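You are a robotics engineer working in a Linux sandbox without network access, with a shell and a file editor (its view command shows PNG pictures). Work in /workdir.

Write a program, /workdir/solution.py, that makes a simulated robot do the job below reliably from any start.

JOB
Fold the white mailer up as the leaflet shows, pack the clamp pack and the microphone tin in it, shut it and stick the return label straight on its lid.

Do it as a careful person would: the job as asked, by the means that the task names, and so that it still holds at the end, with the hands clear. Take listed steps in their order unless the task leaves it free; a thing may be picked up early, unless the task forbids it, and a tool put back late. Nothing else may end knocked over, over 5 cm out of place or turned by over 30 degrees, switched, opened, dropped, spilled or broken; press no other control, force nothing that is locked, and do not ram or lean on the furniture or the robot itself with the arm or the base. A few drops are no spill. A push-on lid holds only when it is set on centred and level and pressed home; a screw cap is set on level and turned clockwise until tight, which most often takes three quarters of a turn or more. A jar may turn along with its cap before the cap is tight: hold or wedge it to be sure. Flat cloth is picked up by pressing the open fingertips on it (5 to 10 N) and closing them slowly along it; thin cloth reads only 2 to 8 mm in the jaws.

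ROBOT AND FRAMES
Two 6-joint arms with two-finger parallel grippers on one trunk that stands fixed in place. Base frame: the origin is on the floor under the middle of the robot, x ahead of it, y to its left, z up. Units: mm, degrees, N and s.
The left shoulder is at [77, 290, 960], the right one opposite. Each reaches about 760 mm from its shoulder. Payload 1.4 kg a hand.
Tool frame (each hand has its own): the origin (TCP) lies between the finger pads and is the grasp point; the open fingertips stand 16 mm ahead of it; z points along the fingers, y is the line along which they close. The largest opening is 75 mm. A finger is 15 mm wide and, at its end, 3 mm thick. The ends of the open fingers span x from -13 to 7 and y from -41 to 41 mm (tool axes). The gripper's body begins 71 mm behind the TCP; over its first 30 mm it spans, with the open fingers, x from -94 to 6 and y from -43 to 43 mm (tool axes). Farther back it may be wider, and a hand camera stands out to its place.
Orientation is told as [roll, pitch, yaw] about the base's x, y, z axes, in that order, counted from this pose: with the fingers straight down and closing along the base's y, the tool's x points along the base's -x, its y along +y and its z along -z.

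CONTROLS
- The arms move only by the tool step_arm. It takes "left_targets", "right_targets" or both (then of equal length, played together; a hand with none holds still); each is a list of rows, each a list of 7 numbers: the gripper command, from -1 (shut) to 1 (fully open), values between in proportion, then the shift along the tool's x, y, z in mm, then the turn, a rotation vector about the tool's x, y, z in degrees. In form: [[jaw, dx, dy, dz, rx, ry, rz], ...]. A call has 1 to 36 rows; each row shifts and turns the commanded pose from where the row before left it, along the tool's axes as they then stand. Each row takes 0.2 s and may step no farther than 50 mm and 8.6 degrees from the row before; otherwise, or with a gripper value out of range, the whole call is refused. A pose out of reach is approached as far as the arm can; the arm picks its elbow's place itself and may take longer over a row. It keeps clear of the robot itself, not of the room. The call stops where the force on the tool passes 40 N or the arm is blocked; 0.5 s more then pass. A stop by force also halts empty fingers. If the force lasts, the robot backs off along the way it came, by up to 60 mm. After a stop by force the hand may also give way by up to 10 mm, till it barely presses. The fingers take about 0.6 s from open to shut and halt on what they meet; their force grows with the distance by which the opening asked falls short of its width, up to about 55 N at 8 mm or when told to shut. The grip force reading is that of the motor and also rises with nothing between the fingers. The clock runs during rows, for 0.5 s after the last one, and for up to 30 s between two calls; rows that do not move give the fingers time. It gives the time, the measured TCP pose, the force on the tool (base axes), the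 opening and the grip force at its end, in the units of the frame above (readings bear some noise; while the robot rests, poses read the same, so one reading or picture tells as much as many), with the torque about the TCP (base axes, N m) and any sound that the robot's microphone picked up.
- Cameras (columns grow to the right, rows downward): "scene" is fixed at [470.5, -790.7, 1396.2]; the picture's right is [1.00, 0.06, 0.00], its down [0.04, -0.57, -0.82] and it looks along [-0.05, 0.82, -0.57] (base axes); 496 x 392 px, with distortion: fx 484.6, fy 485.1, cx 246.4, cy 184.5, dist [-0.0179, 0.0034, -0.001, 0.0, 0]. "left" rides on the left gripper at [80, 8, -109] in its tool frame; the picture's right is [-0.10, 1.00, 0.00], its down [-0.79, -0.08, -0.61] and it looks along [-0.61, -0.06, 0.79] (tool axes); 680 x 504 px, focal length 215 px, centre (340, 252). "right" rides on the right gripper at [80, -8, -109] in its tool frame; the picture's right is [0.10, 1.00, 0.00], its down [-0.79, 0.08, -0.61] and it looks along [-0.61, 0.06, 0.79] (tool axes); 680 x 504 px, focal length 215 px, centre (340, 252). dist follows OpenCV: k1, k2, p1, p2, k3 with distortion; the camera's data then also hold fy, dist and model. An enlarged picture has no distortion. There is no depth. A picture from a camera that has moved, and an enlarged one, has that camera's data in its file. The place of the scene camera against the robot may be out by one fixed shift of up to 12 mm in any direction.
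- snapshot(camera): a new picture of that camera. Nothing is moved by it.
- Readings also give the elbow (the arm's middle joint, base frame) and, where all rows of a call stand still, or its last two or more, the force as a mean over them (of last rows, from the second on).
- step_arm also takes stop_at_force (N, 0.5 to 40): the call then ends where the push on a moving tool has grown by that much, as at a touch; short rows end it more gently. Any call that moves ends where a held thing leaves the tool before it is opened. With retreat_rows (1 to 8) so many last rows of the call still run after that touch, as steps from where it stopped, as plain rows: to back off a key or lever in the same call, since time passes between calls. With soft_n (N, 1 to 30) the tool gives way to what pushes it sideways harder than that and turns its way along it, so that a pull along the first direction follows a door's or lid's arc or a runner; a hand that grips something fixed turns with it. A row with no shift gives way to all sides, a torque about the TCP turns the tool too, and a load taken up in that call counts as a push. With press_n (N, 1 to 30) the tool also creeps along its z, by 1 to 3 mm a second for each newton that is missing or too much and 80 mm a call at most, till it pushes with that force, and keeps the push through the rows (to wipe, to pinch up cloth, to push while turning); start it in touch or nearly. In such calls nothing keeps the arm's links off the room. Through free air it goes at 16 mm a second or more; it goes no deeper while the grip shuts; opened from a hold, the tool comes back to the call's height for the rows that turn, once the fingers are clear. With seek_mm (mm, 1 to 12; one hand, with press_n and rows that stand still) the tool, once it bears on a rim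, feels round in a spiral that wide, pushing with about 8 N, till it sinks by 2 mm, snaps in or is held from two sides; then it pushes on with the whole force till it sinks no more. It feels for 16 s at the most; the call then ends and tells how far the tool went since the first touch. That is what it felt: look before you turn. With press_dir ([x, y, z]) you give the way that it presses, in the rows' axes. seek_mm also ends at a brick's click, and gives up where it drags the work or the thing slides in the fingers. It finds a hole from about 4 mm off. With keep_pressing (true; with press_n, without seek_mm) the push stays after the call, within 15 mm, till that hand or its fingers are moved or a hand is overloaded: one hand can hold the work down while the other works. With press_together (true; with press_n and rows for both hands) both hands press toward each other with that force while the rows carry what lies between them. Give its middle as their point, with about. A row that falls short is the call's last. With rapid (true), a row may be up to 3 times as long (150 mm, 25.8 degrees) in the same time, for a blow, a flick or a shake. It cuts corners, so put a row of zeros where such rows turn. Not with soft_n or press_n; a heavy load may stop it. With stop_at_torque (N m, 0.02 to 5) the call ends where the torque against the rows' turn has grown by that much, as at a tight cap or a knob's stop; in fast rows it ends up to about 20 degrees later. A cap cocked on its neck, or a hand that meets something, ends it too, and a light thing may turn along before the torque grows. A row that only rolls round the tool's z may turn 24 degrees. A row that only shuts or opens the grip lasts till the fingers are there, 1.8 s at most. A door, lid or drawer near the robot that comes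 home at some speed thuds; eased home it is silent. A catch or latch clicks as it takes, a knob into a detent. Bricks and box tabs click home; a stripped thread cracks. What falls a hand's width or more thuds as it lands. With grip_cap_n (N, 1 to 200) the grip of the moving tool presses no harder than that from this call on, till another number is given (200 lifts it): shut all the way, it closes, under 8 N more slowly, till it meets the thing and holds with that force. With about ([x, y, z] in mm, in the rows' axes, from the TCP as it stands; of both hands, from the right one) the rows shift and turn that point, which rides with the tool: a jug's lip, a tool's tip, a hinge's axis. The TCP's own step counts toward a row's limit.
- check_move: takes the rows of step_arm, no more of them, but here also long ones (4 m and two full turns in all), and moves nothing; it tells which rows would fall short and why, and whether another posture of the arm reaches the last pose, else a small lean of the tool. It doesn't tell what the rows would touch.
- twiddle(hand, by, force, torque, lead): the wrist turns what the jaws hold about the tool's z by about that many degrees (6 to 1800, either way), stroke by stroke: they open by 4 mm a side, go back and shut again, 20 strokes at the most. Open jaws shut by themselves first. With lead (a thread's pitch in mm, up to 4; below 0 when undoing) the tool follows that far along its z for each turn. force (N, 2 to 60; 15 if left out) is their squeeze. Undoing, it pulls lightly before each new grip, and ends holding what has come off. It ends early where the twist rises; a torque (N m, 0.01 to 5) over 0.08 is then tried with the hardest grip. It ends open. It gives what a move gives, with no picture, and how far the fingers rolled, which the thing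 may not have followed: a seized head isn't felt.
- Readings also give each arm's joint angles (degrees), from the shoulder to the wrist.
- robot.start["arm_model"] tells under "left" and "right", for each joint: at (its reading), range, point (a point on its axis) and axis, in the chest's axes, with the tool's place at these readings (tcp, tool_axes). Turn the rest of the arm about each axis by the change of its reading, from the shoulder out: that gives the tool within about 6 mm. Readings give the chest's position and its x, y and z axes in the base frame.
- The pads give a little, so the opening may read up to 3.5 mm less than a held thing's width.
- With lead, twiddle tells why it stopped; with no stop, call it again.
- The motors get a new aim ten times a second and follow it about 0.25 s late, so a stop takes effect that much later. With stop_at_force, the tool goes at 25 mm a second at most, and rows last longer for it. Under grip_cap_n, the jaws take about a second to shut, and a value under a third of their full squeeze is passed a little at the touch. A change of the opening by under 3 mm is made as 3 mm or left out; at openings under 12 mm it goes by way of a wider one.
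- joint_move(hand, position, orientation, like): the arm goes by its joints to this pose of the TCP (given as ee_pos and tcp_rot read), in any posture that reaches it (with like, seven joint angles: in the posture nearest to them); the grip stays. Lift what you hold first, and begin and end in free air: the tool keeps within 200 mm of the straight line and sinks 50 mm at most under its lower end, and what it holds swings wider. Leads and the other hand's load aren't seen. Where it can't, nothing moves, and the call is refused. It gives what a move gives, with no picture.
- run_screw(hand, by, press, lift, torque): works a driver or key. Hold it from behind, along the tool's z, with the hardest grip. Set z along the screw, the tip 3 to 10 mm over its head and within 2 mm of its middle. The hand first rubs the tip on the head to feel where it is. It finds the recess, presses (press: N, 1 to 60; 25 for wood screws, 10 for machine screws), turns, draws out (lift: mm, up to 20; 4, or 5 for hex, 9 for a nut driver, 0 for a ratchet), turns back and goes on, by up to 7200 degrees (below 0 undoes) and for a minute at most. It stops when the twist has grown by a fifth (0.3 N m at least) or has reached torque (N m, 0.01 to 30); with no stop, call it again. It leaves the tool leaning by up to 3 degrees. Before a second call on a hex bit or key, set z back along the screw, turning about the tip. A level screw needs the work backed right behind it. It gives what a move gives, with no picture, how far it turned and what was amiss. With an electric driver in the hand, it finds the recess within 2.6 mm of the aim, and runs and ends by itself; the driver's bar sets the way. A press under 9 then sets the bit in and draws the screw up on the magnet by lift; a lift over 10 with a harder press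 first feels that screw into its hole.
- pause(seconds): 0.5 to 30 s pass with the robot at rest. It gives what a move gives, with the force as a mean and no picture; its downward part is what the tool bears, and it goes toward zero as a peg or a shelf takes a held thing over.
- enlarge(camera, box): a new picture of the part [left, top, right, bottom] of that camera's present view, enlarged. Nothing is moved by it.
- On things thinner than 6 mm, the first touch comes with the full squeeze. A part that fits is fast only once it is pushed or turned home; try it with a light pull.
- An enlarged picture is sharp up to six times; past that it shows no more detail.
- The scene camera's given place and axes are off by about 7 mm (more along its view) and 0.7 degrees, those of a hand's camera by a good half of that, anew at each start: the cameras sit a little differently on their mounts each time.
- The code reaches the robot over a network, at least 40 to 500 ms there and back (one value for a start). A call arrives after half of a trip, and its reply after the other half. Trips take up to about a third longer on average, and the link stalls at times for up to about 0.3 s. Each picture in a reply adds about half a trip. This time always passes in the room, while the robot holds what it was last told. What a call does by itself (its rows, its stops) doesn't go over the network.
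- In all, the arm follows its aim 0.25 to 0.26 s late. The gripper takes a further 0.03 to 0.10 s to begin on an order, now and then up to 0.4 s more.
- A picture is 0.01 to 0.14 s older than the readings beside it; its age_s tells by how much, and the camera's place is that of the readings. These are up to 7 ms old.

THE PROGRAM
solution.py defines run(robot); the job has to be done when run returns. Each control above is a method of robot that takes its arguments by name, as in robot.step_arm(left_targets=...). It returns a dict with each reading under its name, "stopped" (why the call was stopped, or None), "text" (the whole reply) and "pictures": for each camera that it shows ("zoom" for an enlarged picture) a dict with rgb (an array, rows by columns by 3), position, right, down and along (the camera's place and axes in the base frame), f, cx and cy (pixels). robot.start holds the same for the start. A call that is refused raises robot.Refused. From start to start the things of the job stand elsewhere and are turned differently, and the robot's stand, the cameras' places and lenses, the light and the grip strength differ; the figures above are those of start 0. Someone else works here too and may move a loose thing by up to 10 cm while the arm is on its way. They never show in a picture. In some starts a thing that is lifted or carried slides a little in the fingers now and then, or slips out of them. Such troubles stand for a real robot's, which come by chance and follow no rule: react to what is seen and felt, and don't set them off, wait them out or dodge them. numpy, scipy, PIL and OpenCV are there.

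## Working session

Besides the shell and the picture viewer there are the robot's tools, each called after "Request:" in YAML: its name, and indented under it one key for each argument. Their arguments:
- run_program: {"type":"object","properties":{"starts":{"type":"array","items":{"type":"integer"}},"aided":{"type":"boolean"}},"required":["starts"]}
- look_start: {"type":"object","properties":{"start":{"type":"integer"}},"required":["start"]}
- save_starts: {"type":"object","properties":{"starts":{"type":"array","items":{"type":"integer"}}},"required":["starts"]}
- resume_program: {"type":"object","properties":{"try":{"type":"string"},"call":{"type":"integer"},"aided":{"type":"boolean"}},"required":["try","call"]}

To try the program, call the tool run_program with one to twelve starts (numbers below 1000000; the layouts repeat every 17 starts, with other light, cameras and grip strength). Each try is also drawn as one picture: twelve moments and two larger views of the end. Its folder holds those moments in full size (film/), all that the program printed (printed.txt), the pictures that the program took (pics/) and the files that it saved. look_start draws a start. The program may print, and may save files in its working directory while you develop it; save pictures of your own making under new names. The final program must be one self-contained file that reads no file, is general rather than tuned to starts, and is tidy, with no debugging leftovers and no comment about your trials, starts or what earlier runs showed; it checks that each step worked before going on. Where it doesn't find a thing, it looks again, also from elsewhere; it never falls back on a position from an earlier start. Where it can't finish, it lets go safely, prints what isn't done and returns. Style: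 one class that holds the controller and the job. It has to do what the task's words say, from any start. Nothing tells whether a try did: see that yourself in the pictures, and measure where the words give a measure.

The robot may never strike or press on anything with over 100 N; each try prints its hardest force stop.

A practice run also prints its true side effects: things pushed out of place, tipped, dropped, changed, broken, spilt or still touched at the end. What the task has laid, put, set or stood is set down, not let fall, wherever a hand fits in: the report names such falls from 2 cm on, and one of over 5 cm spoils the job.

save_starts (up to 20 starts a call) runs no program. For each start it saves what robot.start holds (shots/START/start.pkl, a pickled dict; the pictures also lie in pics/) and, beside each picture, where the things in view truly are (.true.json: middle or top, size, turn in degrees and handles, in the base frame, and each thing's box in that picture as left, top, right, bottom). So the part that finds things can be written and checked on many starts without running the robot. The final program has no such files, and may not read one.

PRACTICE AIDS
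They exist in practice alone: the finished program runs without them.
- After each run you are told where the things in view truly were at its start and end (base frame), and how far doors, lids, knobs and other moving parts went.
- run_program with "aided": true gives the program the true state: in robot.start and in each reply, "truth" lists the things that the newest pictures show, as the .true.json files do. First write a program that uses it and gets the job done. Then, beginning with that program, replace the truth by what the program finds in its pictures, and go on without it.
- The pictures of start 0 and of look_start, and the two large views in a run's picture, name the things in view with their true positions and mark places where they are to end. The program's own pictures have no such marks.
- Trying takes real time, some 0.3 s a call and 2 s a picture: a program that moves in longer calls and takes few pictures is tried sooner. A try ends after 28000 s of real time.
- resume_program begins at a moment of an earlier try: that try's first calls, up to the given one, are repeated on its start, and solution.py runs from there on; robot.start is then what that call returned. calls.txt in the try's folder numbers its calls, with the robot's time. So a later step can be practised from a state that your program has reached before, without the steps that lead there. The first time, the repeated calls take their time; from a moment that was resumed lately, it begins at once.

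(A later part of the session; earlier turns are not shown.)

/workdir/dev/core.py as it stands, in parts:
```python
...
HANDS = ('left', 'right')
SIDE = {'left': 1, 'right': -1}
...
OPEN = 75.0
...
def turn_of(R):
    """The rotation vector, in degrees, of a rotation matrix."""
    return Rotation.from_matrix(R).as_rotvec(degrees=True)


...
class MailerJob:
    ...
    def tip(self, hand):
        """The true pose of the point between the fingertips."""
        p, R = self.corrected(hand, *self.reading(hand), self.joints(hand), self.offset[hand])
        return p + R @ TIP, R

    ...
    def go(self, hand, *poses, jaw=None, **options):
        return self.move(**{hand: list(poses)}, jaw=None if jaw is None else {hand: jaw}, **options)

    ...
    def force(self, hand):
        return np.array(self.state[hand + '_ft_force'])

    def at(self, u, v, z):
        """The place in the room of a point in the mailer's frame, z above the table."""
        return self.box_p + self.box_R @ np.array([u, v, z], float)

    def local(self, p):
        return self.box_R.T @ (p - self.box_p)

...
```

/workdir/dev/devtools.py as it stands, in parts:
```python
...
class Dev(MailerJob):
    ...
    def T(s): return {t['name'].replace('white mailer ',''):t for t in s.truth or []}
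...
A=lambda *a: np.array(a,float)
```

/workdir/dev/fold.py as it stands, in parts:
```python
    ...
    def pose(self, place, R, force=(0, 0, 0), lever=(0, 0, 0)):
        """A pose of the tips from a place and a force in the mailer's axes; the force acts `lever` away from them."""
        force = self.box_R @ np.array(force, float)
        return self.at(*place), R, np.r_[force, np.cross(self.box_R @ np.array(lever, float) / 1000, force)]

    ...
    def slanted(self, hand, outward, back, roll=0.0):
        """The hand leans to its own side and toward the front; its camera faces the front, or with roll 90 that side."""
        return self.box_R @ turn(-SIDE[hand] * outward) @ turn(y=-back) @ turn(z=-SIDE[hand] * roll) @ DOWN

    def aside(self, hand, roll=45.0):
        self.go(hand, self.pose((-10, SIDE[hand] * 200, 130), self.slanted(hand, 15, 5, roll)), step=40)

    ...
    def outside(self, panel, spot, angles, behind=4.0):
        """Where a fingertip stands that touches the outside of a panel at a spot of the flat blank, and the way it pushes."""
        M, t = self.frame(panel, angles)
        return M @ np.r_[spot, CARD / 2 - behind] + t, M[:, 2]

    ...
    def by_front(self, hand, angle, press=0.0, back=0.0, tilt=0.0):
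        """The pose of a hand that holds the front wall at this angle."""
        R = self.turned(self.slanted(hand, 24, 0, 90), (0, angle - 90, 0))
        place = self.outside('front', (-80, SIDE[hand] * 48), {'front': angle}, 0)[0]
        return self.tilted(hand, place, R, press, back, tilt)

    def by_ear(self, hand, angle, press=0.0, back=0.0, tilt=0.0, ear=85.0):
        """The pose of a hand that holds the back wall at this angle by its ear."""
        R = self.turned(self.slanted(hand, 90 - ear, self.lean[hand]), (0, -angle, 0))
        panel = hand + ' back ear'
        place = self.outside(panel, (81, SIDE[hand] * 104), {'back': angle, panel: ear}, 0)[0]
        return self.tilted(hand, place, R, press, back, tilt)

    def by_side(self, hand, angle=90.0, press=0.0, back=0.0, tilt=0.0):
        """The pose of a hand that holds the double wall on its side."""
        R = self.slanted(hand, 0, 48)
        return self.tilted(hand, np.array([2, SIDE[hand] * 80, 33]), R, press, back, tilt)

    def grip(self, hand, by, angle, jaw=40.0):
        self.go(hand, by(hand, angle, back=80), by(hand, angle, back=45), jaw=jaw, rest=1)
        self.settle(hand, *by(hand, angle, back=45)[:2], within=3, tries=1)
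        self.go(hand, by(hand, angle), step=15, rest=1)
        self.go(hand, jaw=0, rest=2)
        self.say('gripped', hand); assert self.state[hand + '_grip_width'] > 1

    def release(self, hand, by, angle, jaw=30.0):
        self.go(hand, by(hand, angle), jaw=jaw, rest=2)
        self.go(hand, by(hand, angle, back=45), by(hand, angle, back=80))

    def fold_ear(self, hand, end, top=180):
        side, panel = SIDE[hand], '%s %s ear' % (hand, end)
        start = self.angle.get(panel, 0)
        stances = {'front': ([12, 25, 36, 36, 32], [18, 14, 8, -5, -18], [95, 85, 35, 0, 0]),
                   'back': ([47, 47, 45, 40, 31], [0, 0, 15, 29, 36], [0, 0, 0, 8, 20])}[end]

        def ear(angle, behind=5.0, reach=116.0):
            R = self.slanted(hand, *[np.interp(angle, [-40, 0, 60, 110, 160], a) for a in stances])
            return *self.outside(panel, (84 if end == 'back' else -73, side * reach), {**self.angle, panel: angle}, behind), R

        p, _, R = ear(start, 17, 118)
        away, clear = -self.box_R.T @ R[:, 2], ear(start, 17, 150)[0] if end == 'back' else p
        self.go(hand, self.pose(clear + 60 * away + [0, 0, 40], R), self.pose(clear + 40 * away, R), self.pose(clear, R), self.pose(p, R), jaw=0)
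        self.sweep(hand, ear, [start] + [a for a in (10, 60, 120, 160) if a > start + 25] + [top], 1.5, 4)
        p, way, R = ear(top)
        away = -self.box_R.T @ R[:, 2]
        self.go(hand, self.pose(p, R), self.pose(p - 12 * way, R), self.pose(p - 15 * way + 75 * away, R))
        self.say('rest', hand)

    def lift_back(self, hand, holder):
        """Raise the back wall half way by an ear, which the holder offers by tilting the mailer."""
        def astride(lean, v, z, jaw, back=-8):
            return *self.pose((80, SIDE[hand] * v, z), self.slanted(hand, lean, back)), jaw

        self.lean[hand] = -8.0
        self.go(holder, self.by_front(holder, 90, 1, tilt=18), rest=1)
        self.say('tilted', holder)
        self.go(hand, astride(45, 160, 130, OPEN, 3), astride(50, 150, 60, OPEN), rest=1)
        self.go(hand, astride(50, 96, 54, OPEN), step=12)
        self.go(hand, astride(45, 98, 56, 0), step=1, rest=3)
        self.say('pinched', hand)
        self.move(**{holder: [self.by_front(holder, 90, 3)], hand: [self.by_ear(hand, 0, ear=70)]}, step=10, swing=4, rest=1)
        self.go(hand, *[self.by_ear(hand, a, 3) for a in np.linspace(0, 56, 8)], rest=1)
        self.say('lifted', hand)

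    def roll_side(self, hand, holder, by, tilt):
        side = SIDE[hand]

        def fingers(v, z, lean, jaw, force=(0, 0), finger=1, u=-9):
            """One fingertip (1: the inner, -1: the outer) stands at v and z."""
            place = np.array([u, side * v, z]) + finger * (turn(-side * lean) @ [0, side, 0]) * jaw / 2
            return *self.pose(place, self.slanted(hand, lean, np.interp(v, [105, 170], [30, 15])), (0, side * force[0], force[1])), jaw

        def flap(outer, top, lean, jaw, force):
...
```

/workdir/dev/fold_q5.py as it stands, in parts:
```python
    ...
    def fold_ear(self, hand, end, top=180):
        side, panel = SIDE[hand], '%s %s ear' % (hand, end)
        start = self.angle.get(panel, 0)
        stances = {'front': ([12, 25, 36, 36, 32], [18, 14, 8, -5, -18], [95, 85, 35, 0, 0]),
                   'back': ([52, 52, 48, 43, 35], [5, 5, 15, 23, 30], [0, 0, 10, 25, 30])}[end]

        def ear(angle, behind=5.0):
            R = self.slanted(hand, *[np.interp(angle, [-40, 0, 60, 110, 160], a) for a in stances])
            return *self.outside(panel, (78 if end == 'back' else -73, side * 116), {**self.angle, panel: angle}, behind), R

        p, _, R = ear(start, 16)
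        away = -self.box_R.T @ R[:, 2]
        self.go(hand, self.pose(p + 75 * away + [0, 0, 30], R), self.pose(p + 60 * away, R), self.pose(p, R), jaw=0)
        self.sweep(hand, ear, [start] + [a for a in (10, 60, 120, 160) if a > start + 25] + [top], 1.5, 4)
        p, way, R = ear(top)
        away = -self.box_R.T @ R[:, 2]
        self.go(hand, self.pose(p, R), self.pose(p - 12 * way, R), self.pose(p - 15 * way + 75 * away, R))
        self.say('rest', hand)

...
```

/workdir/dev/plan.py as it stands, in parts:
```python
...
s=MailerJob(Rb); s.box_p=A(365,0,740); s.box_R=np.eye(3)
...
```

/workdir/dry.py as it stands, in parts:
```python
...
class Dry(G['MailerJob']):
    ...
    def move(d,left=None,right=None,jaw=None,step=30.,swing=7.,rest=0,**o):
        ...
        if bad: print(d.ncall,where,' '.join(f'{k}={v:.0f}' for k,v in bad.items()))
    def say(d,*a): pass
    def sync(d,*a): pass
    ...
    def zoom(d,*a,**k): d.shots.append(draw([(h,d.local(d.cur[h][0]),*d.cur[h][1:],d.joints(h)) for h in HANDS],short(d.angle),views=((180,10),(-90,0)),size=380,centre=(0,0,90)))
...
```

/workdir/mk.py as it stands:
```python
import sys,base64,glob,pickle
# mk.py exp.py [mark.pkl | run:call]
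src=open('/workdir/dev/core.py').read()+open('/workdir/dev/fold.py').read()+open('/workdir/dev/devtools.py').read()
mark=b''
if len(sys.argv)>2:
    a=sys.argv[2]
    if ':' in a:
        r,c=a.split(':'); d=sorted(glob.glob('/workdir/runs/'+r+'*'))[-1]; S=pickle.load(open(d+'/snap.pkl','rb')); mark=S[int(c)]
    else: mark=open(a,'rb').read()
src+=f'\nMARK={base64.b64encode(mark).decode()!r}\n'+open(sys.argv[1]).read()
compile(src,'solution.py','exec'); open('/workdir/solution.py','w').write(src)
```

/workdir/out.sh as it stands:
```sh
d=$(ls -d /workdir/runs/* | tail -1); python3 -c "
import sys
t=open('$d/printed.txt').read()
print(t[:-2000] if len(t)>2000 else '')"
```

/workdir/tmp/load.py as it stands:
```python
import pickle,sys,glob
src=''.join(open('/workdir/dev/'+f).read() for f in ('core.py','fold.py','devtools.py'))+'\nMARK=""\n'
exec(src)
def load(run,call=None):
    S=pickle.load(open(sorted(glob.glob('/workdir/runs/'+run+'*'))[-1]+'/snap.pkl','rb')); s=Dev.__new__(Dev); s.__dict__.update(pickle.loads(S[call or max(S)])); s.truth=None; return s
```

```bash
cd /workdir; python3 - <<'EOF'
exec(open('tmp/load.py').read())
for c in range(118,126):
    try: s=load('067',c)
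    except Exception as e: continue
    print(c,s.box_p,turn_of(s.box_R)[2].round(1),*[(h[0],s.local(s.tip(h)[0]),s.local(s.goal[h][0]),s.force(h)) for h in HANDS], s.angle)
print(s.outside('right back ear',(84,-118),{'back':56},17))
EOF
ls runs/067_start0/film
```

```text
118 [381.5  -8.8 740. ] -1.0 ('l', array([48. , 83.4, 39.5]), array([48.1, 82.1, 39.4]), array([1.4, 0.7, 4.2])) ('r', array([-49.2, -44.2,  34.1]), array([-51.4, -48. ,  30.1]), array([-1. , -1.4,  2.9])) {'front': 90, 'left front ear': 92, 'right front ear': 92}
119 [381.5  -8.8 740. ] -1.0 ('l', array([47.8, 83.6, 39.5]), array([48.1, 82.1, 39.4]), array([ 1.7, -0.5,  3.9])) ('r', array([-52.1, -46.9,  31.9]), array([-51.4, -48. ,  30.1]), array([-0.8,  0.3,  0. ])) {'front': 90, 'left front ear': 92, 'right front ear': 92, 'back': 56, 'left back ear': 85}
120 [381.5  -8.8 740. ] -1.0 ('l', array([47.8, 83.6, 39.5]), array([48.1, 82.1, 39.4]), array([0.4, 0.4, 3.9])) ('r', array([-53.7, -66. , 103.7]), array([-51.4, -64.6, 108.4]), array([0.7, 0. , 0.1])) {'front': 90, 'left front ear': 92, 'right front ear': 92, 'back': 56, 'left back ear': 85}
121 [381.5  -8.8 740. ] -1.0 ('l', array([47.8, 83.6, 39.4]), array([48.1, 82.1, 39.4]), array([-0.2,  0.5,  4.2])) ('r', array([ -12.1, -199.3,  129.9]), array([ -10., -200.,  130.]), array([-0.5, -0.9, -0.4])) {'front': 90, 'left front ear': 92, 'right front ear': 92, 'back': 56, 'left back ear': 85}
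122 [387.5  -7.9 740. ] -1.0 ('l', array([41.5, 82.4, 39.4]), array([42.1, 81.1, 39.4]), array([0.8, 0.6, 4.6])) ('r', array([  84. , -115.8,   22.7]), array([  83.7, -118. ,   19. ]), array([0.3, 1.5, 2.1])) {'front': 90, 'left front ear': 92, 'right front ear': 92, 'back': 56, 'left back ear': 85}
123 [387.5  -7.9 740. ] -1.0 ('l', array([41.1, 82.2, 39.8]), array([42.1, 81.1, 39.4]), array([-0.6,  0.6,  4.5])) ('r', array([  45.6, -101.4,   44.3]), array([  45.9, -102.3,   44.6]), array([ 3. , -1.8, -1.2])) {'front': 90, 'left front ear': 92, 'right front ear': 92, 'back': 56, 'left back ear': 85}
124 [387.5  -7.9 740. ] -1.0 ('l', array([42.3, 90.9, 39.3]), array([42.1, 81.1, 39.4]), array([-0.5,  0.9,  5.6])) ('r', array([ 53. , -79.2,  47.7]), array([ 41.7, -66.3,  47.4]), array([ 2.7, -5. ,  0.3])) {'front': 90, 'left front ear': 92, 'right front ear': 92, 'back': 56, 'left back ear': 85}
125 [387.5  -7.9 740. ] -1.0 ('l', array([ 46.7, 104.2,  39.1]), array([42.1, 81.1, 39.4]), array([1.8, 3.9, 4.1])) ('r', array([ 80.1, -68.5,  49.1]), array([ 55.5, -47.9,  38. ]), array([-1.4, -7.7,  2.5])) {'front': 90, 'left front ear': 92, 'right front ear': 92, 'back': 56, 'left back ear': 85}
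(array([  83.7, -118. ,   19. ]), array([-0.8,  0. ,  0.6]))
00_210s.png
01_210s.png
02_225s.png
03_225s.png
04_225s.png
05_225s.png
06_239s.png
07_239s.png
08_239s.png
09_239s.png
10_241s.png
11_241s.png
```

View /workdir/runs/067_start0/film.png

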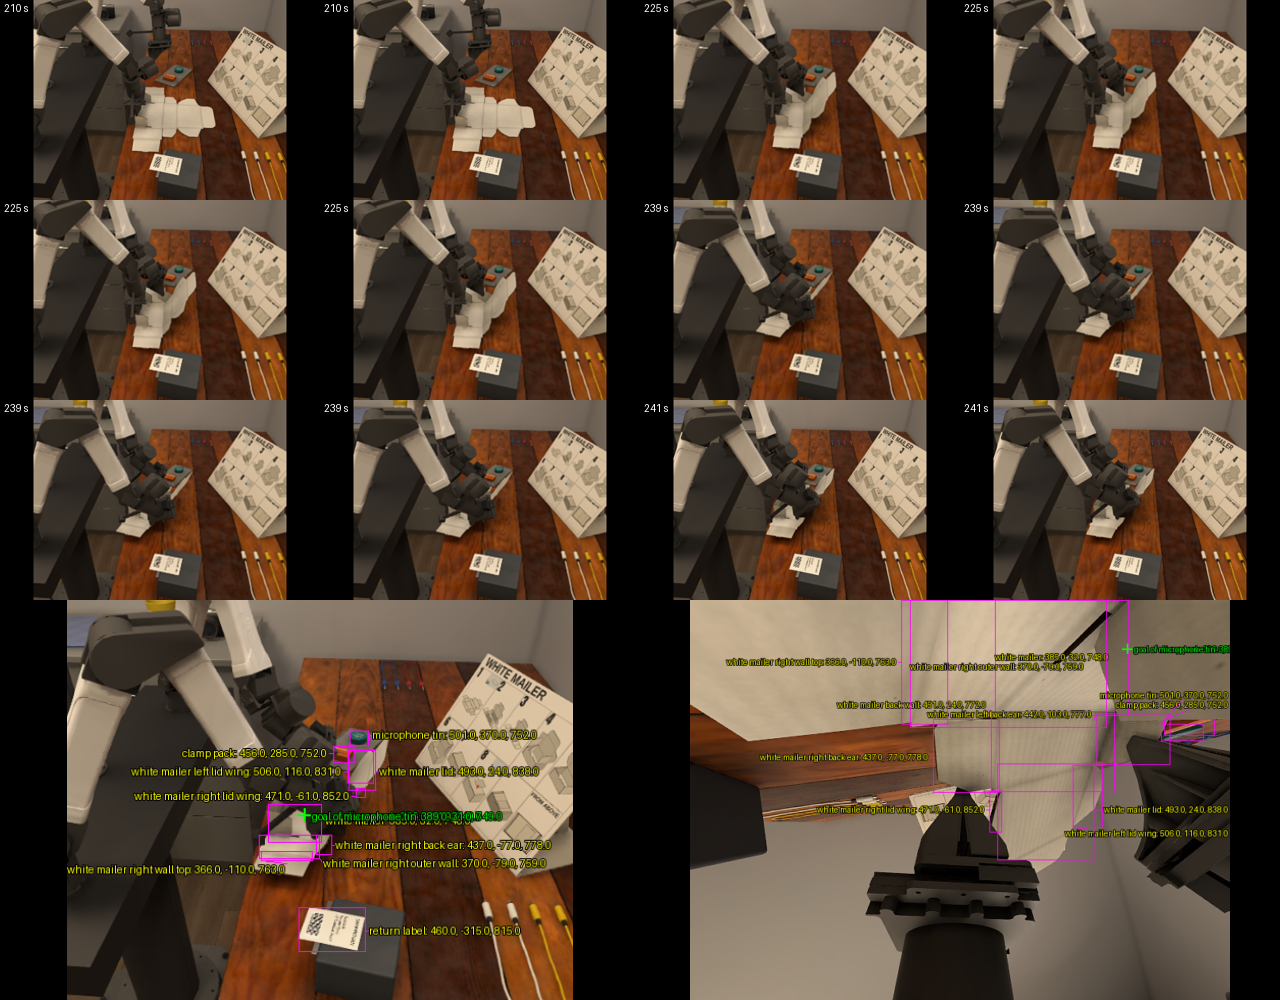

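```bash
cd /workdir
python3 - <<'EOF'
src=open('dev/fold.py').read()
src=src.replace("'back': ([47, 47, 45, 40, 31], [0, 0, 15, 29, 36], [0, 0, 0, 8, 20])}","'back': ([42, 42, 42, 36, 25], [3, 3, 3, 6, 10], [0, 0, 0, 0, 0])}")
src=src.replace("""        p, _, R = ear(start, 17, 118)
        away, clear = -self.box_R.T @ R[:, 2], ear(start, 17, 150)[0] if end == 'back' else p
        self.go(hand, self.pose(clear + 60 * away + [0, 0, 40], R), self.pose(clear + 40 * away, R), self.pose(clear, R), self.pose(p, R), jaw=0)
""","""        p, _, R = ear(start, 16)
        away = -self.box_R.T @ R[:, 2]
        self.go(hand, self.pose(p + 75 * away + [0, 0, 30], R), self.pose(p + 60 * away, R), self.pose(p, R), jaw=0)
""").replace("(84 if end == 'back' else -73, side * reach)","(80 if end == 'back' else -73, side * 116)").replace(", reach=116.0","")
a=src.index('    def lift_back'); b=src.index('    def roll_side')
src=src[:a]+'''    def crease_ear(self, hand, holder):
        """Bend a back ear up, which the holder offers by tilting the mailer."""
        def astride(lean, v, z, jaw, back=-6):
            return *self.pose((80, SIDE[hand] * v, z), self.slanted(hand, lean, back)), jaw

        self.lean[hand] = -6.0
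        self.go(holder, self.by_front(holder, 90, 1, tilt=18), rest=1)
        self.go(hand, astride(45, 160, 130, OPEN, 3), astride(50, 150, 60, OPEN), rest=1)
        self.go(hand, astride(50, 96, 54, OPEN), step=12)
        self.go(hand, astride(45, 98, 56, 0), step=1, rest=3)
        self.say('pinched', hand)
        self.move(**{holder: [self.by_front(holder, 90, 3)], hand: [self.by_ear(hand, 0, ear=70)]}, step=10, swing=4, rest=1)
        self.go(hand, self.by_ear(hand, 0, 1, ear=102), rest=1)
        self.say('bent', hand)
        self.go(hand, self.by_ear(hand, 0, ear=75), self.by_ear(hand, 0, ear=55))
        self.go(hand, self.by_ear(hand, 0, ear=55), jaw=30, rest=1)
        self.go(hand, self.by_ear(hand, 0, back=70, ear=55))
        self.say('rest', hand)

    def lift_back(self, hand):
        """Raise the back wall by an ear; the wrist needs two grips for it."""
        self.lean[hand] = -8.0
        self.grip(hand, self.by_ear, 0, 36)
        self.go(hand, *[self.by_ear(hand, a, 3, ear=90) for a in np.linspace(0, 60, 8)], rest=1)
        self.say('lifted', hand)
        self.go(hand, *[self.by_ear(hand, a, ear=90) for a in np.linspace(52, 27, 4)])
        self.go(hand, jaw=30, rest=2)
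        self.lean[hand] = -38.0
        self.go(hand, self.by_ear(hand, 27), rest=1)
        self.go(hand, jaw=0, rest=2)
        self.say('gripped', hand)
        self.go(hand, *[self.by_ear(hand, a, 3) for a in np.linspace(27, 85, 8)], rest=1)
        self.say('swung', hand)

'''+src[b:]
src=src.replace("def by_ear(self, hand, angle, press=0.0, back=0.0, tilt=0.0, ear=85.0)","def by_ear(self, hand, angle, press=0.0, back=0.0, tilt=0.0, ear=88.0)")
open('dev/fold.py','w').write(src)
EOF
cat > dev/e36.py <<'EOF'
def experiment(s):
    s.angle={'front':95,'left front ear':-43,'right front ear':-43}; s.lean={}
    L,R=HANDS; s.quiet=1
    s.box_p,s.box_R=A(358,-10,740),np.eye(3); s.go(R,s.by_front(R,90,1),step=10,rest=1); s.sync()
    for h,o in ((L,R),(R,L)):
        s.go(o,s.by_front(o,82,6)); s.angle['front']=82
        s.fold_ear(h,'front'); s.angle[h+' front ear']=92; s.aside(h,0); s.angle['front']=90
        s.quiet=0; s.crease_ear(h,o); s.angle[h+' back ear']=52; s.sync(); s.fold_ear(h,'back'); s.angle[h+' back ear']=92; s.quiet=1
        if h==L: s.aside(h,80); s.release(o,s.by_front,90); s.aside(o,80); s.sync(); s.grip(h,s.by_front,90)
    s.quiet=0; s.sync(); s.lift_back(R); s.angle['back']=90
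    s.release(L,s.by_front,90); s.aside(L,0); s.sync()
    s.roll_side(L,R,s.by_ear,13); s.angle.update({'left outer':90,'left top':81,'left inner':98}); s.sync()
    s.go(L,s.by_side(L),rest=1); s.go(L,jaw=0,rest=2); s.release(R,s.by_ear,90); s.say('released',L); assert s.T()['left outer wall']['now']>85
    s.box_p,s.box_R=A(380,35,740),np.eye(3); s.go(L,s.by_side(L,90,4),step=10,rest=1); s.aside(R,0); s.sync()
    s.roll_side(R,L,s.by_side,24); s.zoom(s.at(0,0,60),150,'f')
EOF
sed -i "s/    def say(d,\*a): pass/    def say(d,*a): pass\n    def T(d): return {'left outer wall':{'now':90}}/" dry.py
python3 dry.py dev/e36.py 378 -8 0 12 2>&1 | head -50;  python3 mk.py dev/e36.py 057:74
```

```text
2 __init__:14 rjoint=11
5 fold_ear:616 lboard=11
UNREACHABLE left crease_ear:635 0
25 fold_ear sweep:459 lbody:LBe=10
35 fold_ear:616 rboard=11
55 fold_ear sweep:459 rbody:RBe=10
57 lift_back grip:594 rjoint=9
69 roll_side:677 rbody:lid=9
71 roll_side:681 rbody:Rw=7
73 roll_side:685 rbody:RFe=11
calls 96
```

```bash
cd /workdir; python3 - <<'EOF'
t=open('dev/e36.py').read()
t=t.replace("        s.go(o,s.by_front(o,82,6))","        s.box_p,s.box_R=A(383,-8,740),np.eye(3); s.go(o,s.by_front(o,90,1),step=10,rest=1)\n        s.go(o,s.by_front(o,82,6))")
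t=t.replace("        s.quiet=0; s.crease_ear","        s.box_p,s.box_R=A(356,-8,740),np.eye(3); s.go(o,s.by_front(o,90,1),step=10,rest=1); s.sync()\n        s.quiet=0; s.crease_ear")
t=t.replace("    s.release(L,s.by_front,90); s.aside(L,0); s.sync()\n","    s.release(L,s.by_front,90); s.aside(L,0); s.box_p,s.box_R=A(378,-8,740),np.eye(3); s.go(R,s.by_ear(R,85,2),step=10,rest=1); s.sync()\n")
t=t.replace("    s.box_p,s.box_R=A(358,-10,740),np.eye(3); s.go(R,s.by_front(R,90,1),step=10,rest=1); s.sync()\n","    s.sync(); s.go(R,s.by_front(R,90,1),jaw=30,rest=2); s.sync(); s.go(R,s.by_front(R,90),rest=1); s.go(R,jaw=0,rest=2)\n")
open('dev/e36.py','w').write(t)
EOF
python3 dry.py dev/e36.py 378 -8 0 12 2>&1 | head -50;  python3 mk.py dev/e36.py 057:74
```

```text
2 __init__:14 rjoint=11
UNREACHABLE left crease_ear:635 0
29 fold_ear sweep:459 lbody:LBe=10
61 fold_ear sweep:459 rbody:RBe=10
63 lift_back grip:594 rjoint=10
75 :811 rbody:Rw=7
76 roll_side:677 rbody:lid=9
78 roll_side:681 rbody:Rw=7
80 roll_side:685 rbody:RFe=11
calls 103
```

Request:
resume_program:
  try: "057_start0"
  call: 74
  aided: true

```text
start 0: the program ran to its end; ended at 178 s after 20 calls; force stops 0; side effects: ml box front is still touched; ml box left back ear is still touched; picture: runs/068_start0/film.png
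truly, at the start (base frame, mm): white mailer middle [432.0, -7.0, 741.0], turned -121.0 degrees; clamp pack middle [454.0, 276.0, 752.0], turned -25.0 degrees; white mailer inside top [435.0, -9.0, 743.0], turned -121.0 degrees; microphone tin middle [500.0, 360.0, 752.0], turned -29.0 degrees; return label middle [460.0, -315.0, 815.0], turned -101.0 degrees; white mailer left front ear middle [417.0, 122.0, 741.0], turned to -0.0 degrees (shut 90.0, open 0.0); white mailer front wall middle [364.0, 35.0, 741.0], turned to 0.0 degrees (shut 90.0, open 0.0); white mailer right front ear middle [312.0, -54.0, 741.0], turned to -0.0 degrees (shut 90.0, open 0.0); white mailer right wall top middle [358.0, -130.0, 741.0], turned to -0.0 degrees (shut 90.0, open 0.0); white mailer right inner wall middle [342.0, -156.0, 741.0], turned to -0.0 degrees (shut 90.0, open 0.0); white mailer left outer wall middle [490.0, 89.0, 741.0], turned to -0.0 degrees (shut 90.0, open 0.0); white mailer right outer wall middle [374.0, -103.0, 741.0], turned to -0.0 degrees (shut 90.0, open 0.0); white mailer left wall top middle [506.0, 117.0, 741.0], turned to -0.0 degrees (shut 90.0, open 0.0); white mailer left inner wall middle [522.0, 143.0, 741.0], turned to -0.0 degrees (shut 90.0, open 0.0); white mailer right back ear middle [446.0, -135.0, 741.0], turned to 0.0 degrees (shut 90.0, open 0.0); loan tray middle [477.0, 318.0, 744.0], turned -29.0 degrees
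truly, at the end (base frame, mm): white mailer middle [359.0, -5.0, 746.0], turned -89.0 degrees; clamp pack middle [454.0, 276.0, 752.0], turned -25.0 degrees; white mailer inside top [363.0, -5.0, 747.0], turned -89.0 degrees; microphone tin middle [500.0, 360.0, 752.0], turned -29.0 degrees; return label middle [460.0, -315.0, 815.0], turned -101.0 degrees; white mailer left back ear middle [436.0, 84.0, 766.0], turned to 70.4 degrees (shut 90.0, open 0.0); white mailer right front ear middle [293.0, -102.0, 774.0], turned to -43.2 degrees (shut 90.0, open 0.0); white mailer front wall middle [307.0, -5.0, 773.0], turned to 91.1 degrees (shut 90.0, open 0.0); white mailer left lid wing middle [517.0, 89.0, 746.0], turned to 0.2 degrees (shut 90.0, open 0.0); white mailer right outer wall middle [360.0, -117.0, 749.0], turned to 2.1 degrees (shut 90.0, open 0.0); white mailer left outer wall middle [358.0, 107.0, 744.0], turned to 0.3 degrees (shut 90.0, open 0.0); white mailer back wall middle [439.0, -4.0, 747.0], turned to -0.1 degrees (shut 90.0, open 0.0); white mailer right wall top middle [360.0, -149.0, 751.0], turned to 1.3 degrees (shut 90.0, open 0.0); white mailer left wall top middle [357.0, 139.0, 743.0], turned to 0.0 degrees (shut 90.0, open 0.0); white mailer left front ear middle [329.0, 73.0, 770.0], turned to 94.7 degrees (shut 90.0, open 0.0); white mailer lid middle [517.0, -3.0, 748.0], turned to 0.7 degrees (shut 90.0, open 0.0)
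truly, parts that move: white mailer left front ear turns from 90 (shut) to 0 (open) degrees: -0 at the start, -43.3 to 172 on the way, 94.7 at the end; white mailer front wall turns from 90 (shut) to 0 (open) degrees: 0 at the start, 0 to 94.7 on the way, 91.1 at the end; white mailer right front ear turns from 90 (shut) to 0 (open) degrees: -0 at the start, -43.3 to -0 on the way, -43.2 at the end; white mailer right wall top turns from 90 (shut) to 0 (open) degrees: -0 at the start, -0 to 3.5 on the way, 1.3 at the end; white mailer right inner wall turns from 90 (shut) to 0 (open) degrees: -0 at the start, -0 to 2.6 on the way, 2.6 at the end; white mailer left outer wall turns from 90 (shut) to 0 (open) degrees: -0 at the start, -0 to 0.3 on the way, 0.3 at the end; white mailer right outer wall turns from 90 (shut) to 0 (open) degrees: -0 at the start, -0 to 13.3 on the way, 2.1 at the end; white mailer left wall top turns from 90 (shut) to 0 (open) degrees: -0 at the start, -0 to -0 on the way, 0 at the end
 93 pinched L(80.0,89.2,62.8) d(-0,9,-7) r(3,-1,-0) F(2,-0,1) w2 F=88 B=2 LFe=95 RFe=-43 LBe=26 Ro=13 Rt=1 |box -2,-6,28 y0 t16
ERR a pose is out of reach ['experiment:808', 'crease_ear:635', 'go:225', 'move:726', 'move:198']
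```

```bash
cd /workdir; sh out.sh
```

```text
(no output)
```

```bash
cd /workdir; sed -i "s/def astride(lean, v, z, jaw, back=-6):/def astride(lean, v, z, jaw):/; s/self.slanted(hand, lean, back)), jaw/self.slanted(hand, lean, 10)), jaw/; s/astride(45, 160, 130, OPEN, 3)/astride(45, 160, 130, OPEN)/; s/self.lean\[hand\] = -6.0/self.lean[hand] = 10.0/" dev/fold.py
python3 - <<'EOF'
t=open('dev/e36.py').read()
t=t.replace("        s.box_p,s.box_R=A(356,-8,740),np.eye(3); s.go(o,s.by_front(o,90,1),step=10,rest=1); s.sync()\n","        s.sync()\n").replace("A(383,-8,740)","A(378,-8,740)")
t=t.replace("    s.quiet=0; s.sync(); s.lift_back(R)","    s.box_p,s.box_R=A(358,-8,740),np.eye(3); s.go(L,s.by_front(L,90,1),step=10,rest=1)\n    s.quiet=0; s.sync(); s.lift_back(R)")
open('dev/e36.py','w').write(t)
EOF
python3 dry.py dev/e36.py 378 -8 0 13 2>&1 | head -50;  python3 mk.py dev/e36.py 057:74
```

```text
2 __init__:14 rjoint=11
28 fold_ear sweep:459 lbody:LBe=10
59 fold_ear sweep:459 rbody:RBe=10
62 lift_back grip:594 rjoint=9
65 lift_back:646 rarm=13
66 lift_back:648 rarm=12
74 :812 rbody:Rw=7
75 roll_side:677 rbody:lid=9
77 roll_side:681 rbody:Rw=7
79 roll_side:685 rbody:RFe=11
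82 roll_side:691 lbody:lid=13
83 roll_side:693 lbody:Lw=13
84 roll_side:696 lbody:Lw=13
99 roll_side:691 rbody:Rw=13
100 roll_side:693 rbody:Rw=13
101 roll_side:696 rbody:Rw=13
calls 102
```

Request:
resume_program:
  try: "057_start0"
  call: 74
  aided: true

```text
start 0: the program ran to its end; ended at 255 s after 64 calls; force stops 0; side effects: ml box front is still touched; picture: runs/069_start0/film.png
truly, at the start (base frame, mm): white mailer middle [432.0, -7.0, 741.0], turned -121.0 degrees; clamp pack middle [454.0, 276.0, 752.0], turned -25.0 degrees; white mailer inside top [435.0, -9.0, 743.0], turned -121.0 degrees; microphone tin middle [500.0, 360.0, 752.0], turned -29.0 degrees; return label middle [460.0, -315.0, 815.0], turned -101.0 degrees; white mailer left front ear middle [417.0, 122.0, 741.0], turned to -0.0 degrees (shut 90.0, open 0.0); white mailer front wall middle [364.0, 35.0, 741.0], turned to 0.0 degrees (shut 90.0, open 0.0); white mailer right front ear middle [312.0, -54.0, 741.0], turned to -0.0 degrees (shut 90.0, open 0.0); white mailer right wall top middle [358.0, -130.0, 741.0], turned to -0.0 degrees (shut 90.0, open 0.0); white mailer right inner wall middle [342.0, -156.0, 741.0], turned to -0.0 degrees (shut 90.0, open 0.0); white mailer left outer wall middle [490.0, 89.0, 741.0], turned to -0.0 degrees (shut 90.0, open 0.0); white mailer right outer wall middle [374.0, -103.0, 741.0], turned to -0.0 degrees (shut 90.0, open 0.0); white mailer left wall top middle [506.0, 117.0, 741.0], turned to -0.0 degrees (shut 90.0, open 0.0); white mailer left inner wall middle [522.0, 143.0, 741.0], turned to -0.0 degrees (shut 90.0, open 0.0); white mailer right back ear middle [446.0, -135.0, 741.0], turned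 to 0.0 degrees (shut 90.0, open 0.0); loan tray middle [477.0, 318.0, 744.0], turned -29.0 degrees
truly, at the end (base frame, mm): white mailer middle [375.0, -12.0, 742.0], turned -89.0 degrees; clamp pack middle [454.0, 276.0, 752.0], turned -25.0 degrees; white mailer inside top [379.0, -12.0, 743.0], turned -89.0 degrees; microphone tin middle [500.0, 360.0, 752.0], turned -29.0 degrees; return label middle [460.0, -315.0, 815.0], turned -101.0 degrees; white mailer left front ear middle [344.0, 65.0, 769.0], turned to 94.5 degrees (shut 90.0, open 0.0); white mailer front wall middle [323.0, -13.0, 770.0], turned to 88.0 degrees (shut 90.0, open 0.0); white mailer right back ear middle [455.0, -89.0, 764.0], turned to 93.5 degrees (shut 90.0, open 0.0); white mailer left outer wall middle [373.0, 100.0, 744.0], turned to 5.0 degrees (shut 90.0, open 0.0); white mailer left wall top middle [372.0, 131.0, 747.0], turned to 0.3 degrees (shut 90.0, open 0.0); white mailer back wall middle [455.0, -11.0, 742.0], turned to -0.0 degrees (shut 90.0, open 0.0); white mailer right lid wing middle [536.0, -102.0, 742.0], turned to 1.3 degrees (shut 90.0, open 0.0); white mailer right front ear middle [347.0, -90.0, 769.0], turned to 97.8 degrees (shut 90.0, open 0.0); white mailer right outer wall middle [378.0, -124.0, 742.0], turned to 1.5 degrees (shut 90.0, open 0.0); white mailer left back ear middle [452.0, 68.0, 764.0], turned to 93.8 degrees (shut 90.0, open 0.0); white mailer left inner wall middle [372.0, 162.0, 750.0], turned to 0.1 degrees (shut 90.0, open 0.0)
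truly, parts that move: white mailer left front ear turns from 90 (shut) to 0 (open) degrees: -0 at the start, -43.3 to 172 on the way, 94.5 at the end; white mailer front wall turns from 90 (shut) to 0 (open) degrees: 0 at the start, 0 to 94.7 on the way, 88 at the end; white mailer right front ear turns from 90 (shut) to 0 (open) degrees: -0 at the start, -43.3 to 172 on the way, 97.8 at the end; white mailer right wall top turns from 90 (shut) to 0 (open) degrees: -0 at the start, -0 to 2.9 on the way, 1 at the end; white mailer right inner wall turns from 90 (shut) to 0 (open) degrees: -0 at the start, -0 to 1.6 on the way, 1.1 at the end; white mailer left outer wall turns from 90 (shut) to 0 (open) degrees: -0 at the start, -0 to 16.7 on the way, 5 at the end; white mailer right outer wall turns from 90 (shut) to 0 (open) degrees: -0 at the start, -0 to 12.9 on the way, 1.5 at the end; white mailer left wall top turns from 90 (shut) to 0 (open) degrees: -0 at the start, -0 to 0.3 on the way, 0.3 at the end
 92 pinched L(79.9,90.0,63.1) d(0,8,-7) r(3,-0,0) F(-0,-1,0) w2 F=88 B=2 LFe=95 RFe=-43 LBe=27 Ro=13 Rt=1 |box 0,-7,27 y0 t15
 94 bent L(80.4,73.7,28.8) d(1,1,-4) r(1,-0,-0) F(-4,2,1) w2 F=90 lid=1 LFe=95 RFe=-43 LBe=103 Lo=2 Ro=2 Rt=1 |box -1,-0,4 y0 t2
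 97 rest L(72.2,114.0,79.0) d(2,1,9) r(-0,-1,-0) F(-1,-1,-3) w30 F=90 LFe=95 RFe=-43 LBe=52 Lo=2 Ro=2 Rt=1 Ri=1 Lw=1 |box -1,-0,4 y0 t2
101 sweep 180 0.2N lag 4 L(78.1,46.8,11.0) d(2,-3,-4) r(-0,0,0) F(-3,2,2) w0 F=90 lid=1 LFe=95 RFe=-43 LBe=171 Lo=2 Ro=2 Rt=1 Lw=1 |box 0,0,4 y0 t2
102 sweep 180 1.1N lag 4 L(78.3,47.0,10.0) d(2,-3,-4) r(-0,-0,0) F(-2,2,3) w0 F=90 lid=1 LFe=95 RFe=-43 LBe=172 Lo=2 Ro=2 Rt=1 Lw=1 |box 0,0,4 y0 t2
103 rest L(67.4,72.3,84.3) d(-0,3,4) r(-0,0,-0) F(3,-2,-1) w0 F=90 LFe=95 RFe=-43 LBe=95 Lo=2 Ro=2 Rt=1 Ri=1 Lw=1 |box 0,0,4 y0 t2
126 pinched R(76.3,-92.6,57.8) d(4,-5,-2) r(-2,-1,-0) F(-1,1,-0) w2 F=89 LFe=94 RFe=98 RBe=28 Lo=14 Ro=2 Rt=1 Ri=1 Rw=1 |box 2,5,22 y-1 t14
128 bent R(80.3,-76.9,28.5) d(1,2,-4) r(-0,-0,-0) F(-4,-4,1) w2 F=89 B=1 lid=1 LFe=94 RFe=98 RBe=102 Lo=5 Ro=2 Rt=1 Rw=1 |box 6,-3,2 y0 t1
131 rest R(70.6,-113.0,77.7) d(4,-2,10) r(1,-1,-0) F(0,0,-0) w30 F=89 LFe=94 RFe=98 LBe=94 RBe=51 Lo=5 Ro=2 Rt=1 Ri=1 Rw=1 |box 6,-3,2 y0 t1
135 sweep 180 0.0N lag 4 R(76.9,-45.6,11.0) d(3,2,-4) r(-0,-1,-0) F(-3,-2,2) w0 F=89 LFe=94 RFe=98 RBe=169 Lo=5 Ro=2 Rt=1 Rw=1 |box -0,-1,2 y0 t0
136 sweep 180 1.0N lag 3 R(77.6,-45.3,9.5) d(2,1,-3) r(0,-0,-0) F(-1,-0,2) w0 F=89 LFe=94 RFe=98 RBe=171 Lo=5 Ro=2 Rt=1 Rw=1 |box -0,-1,2 y0 t0
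137 rest R(68.7,-72.9,84.1) d(-2,-2,4) r(0,-0,0) F(4,1,-1) w0 F=89 LFe=94 RFe=98 LBe=94 RBe=94 Lo=5 Ro=2 Rt=1 Rw=1 |box -0,-1,2 y0 t0
ERR a pose is out of reach ['experiment:811', 'lift_back:645', 'grip:594', 'go:225', 'move:726', 'move:198']
```

```bash
cd /workdir; sh out.sh
```

```text
(no output)
```

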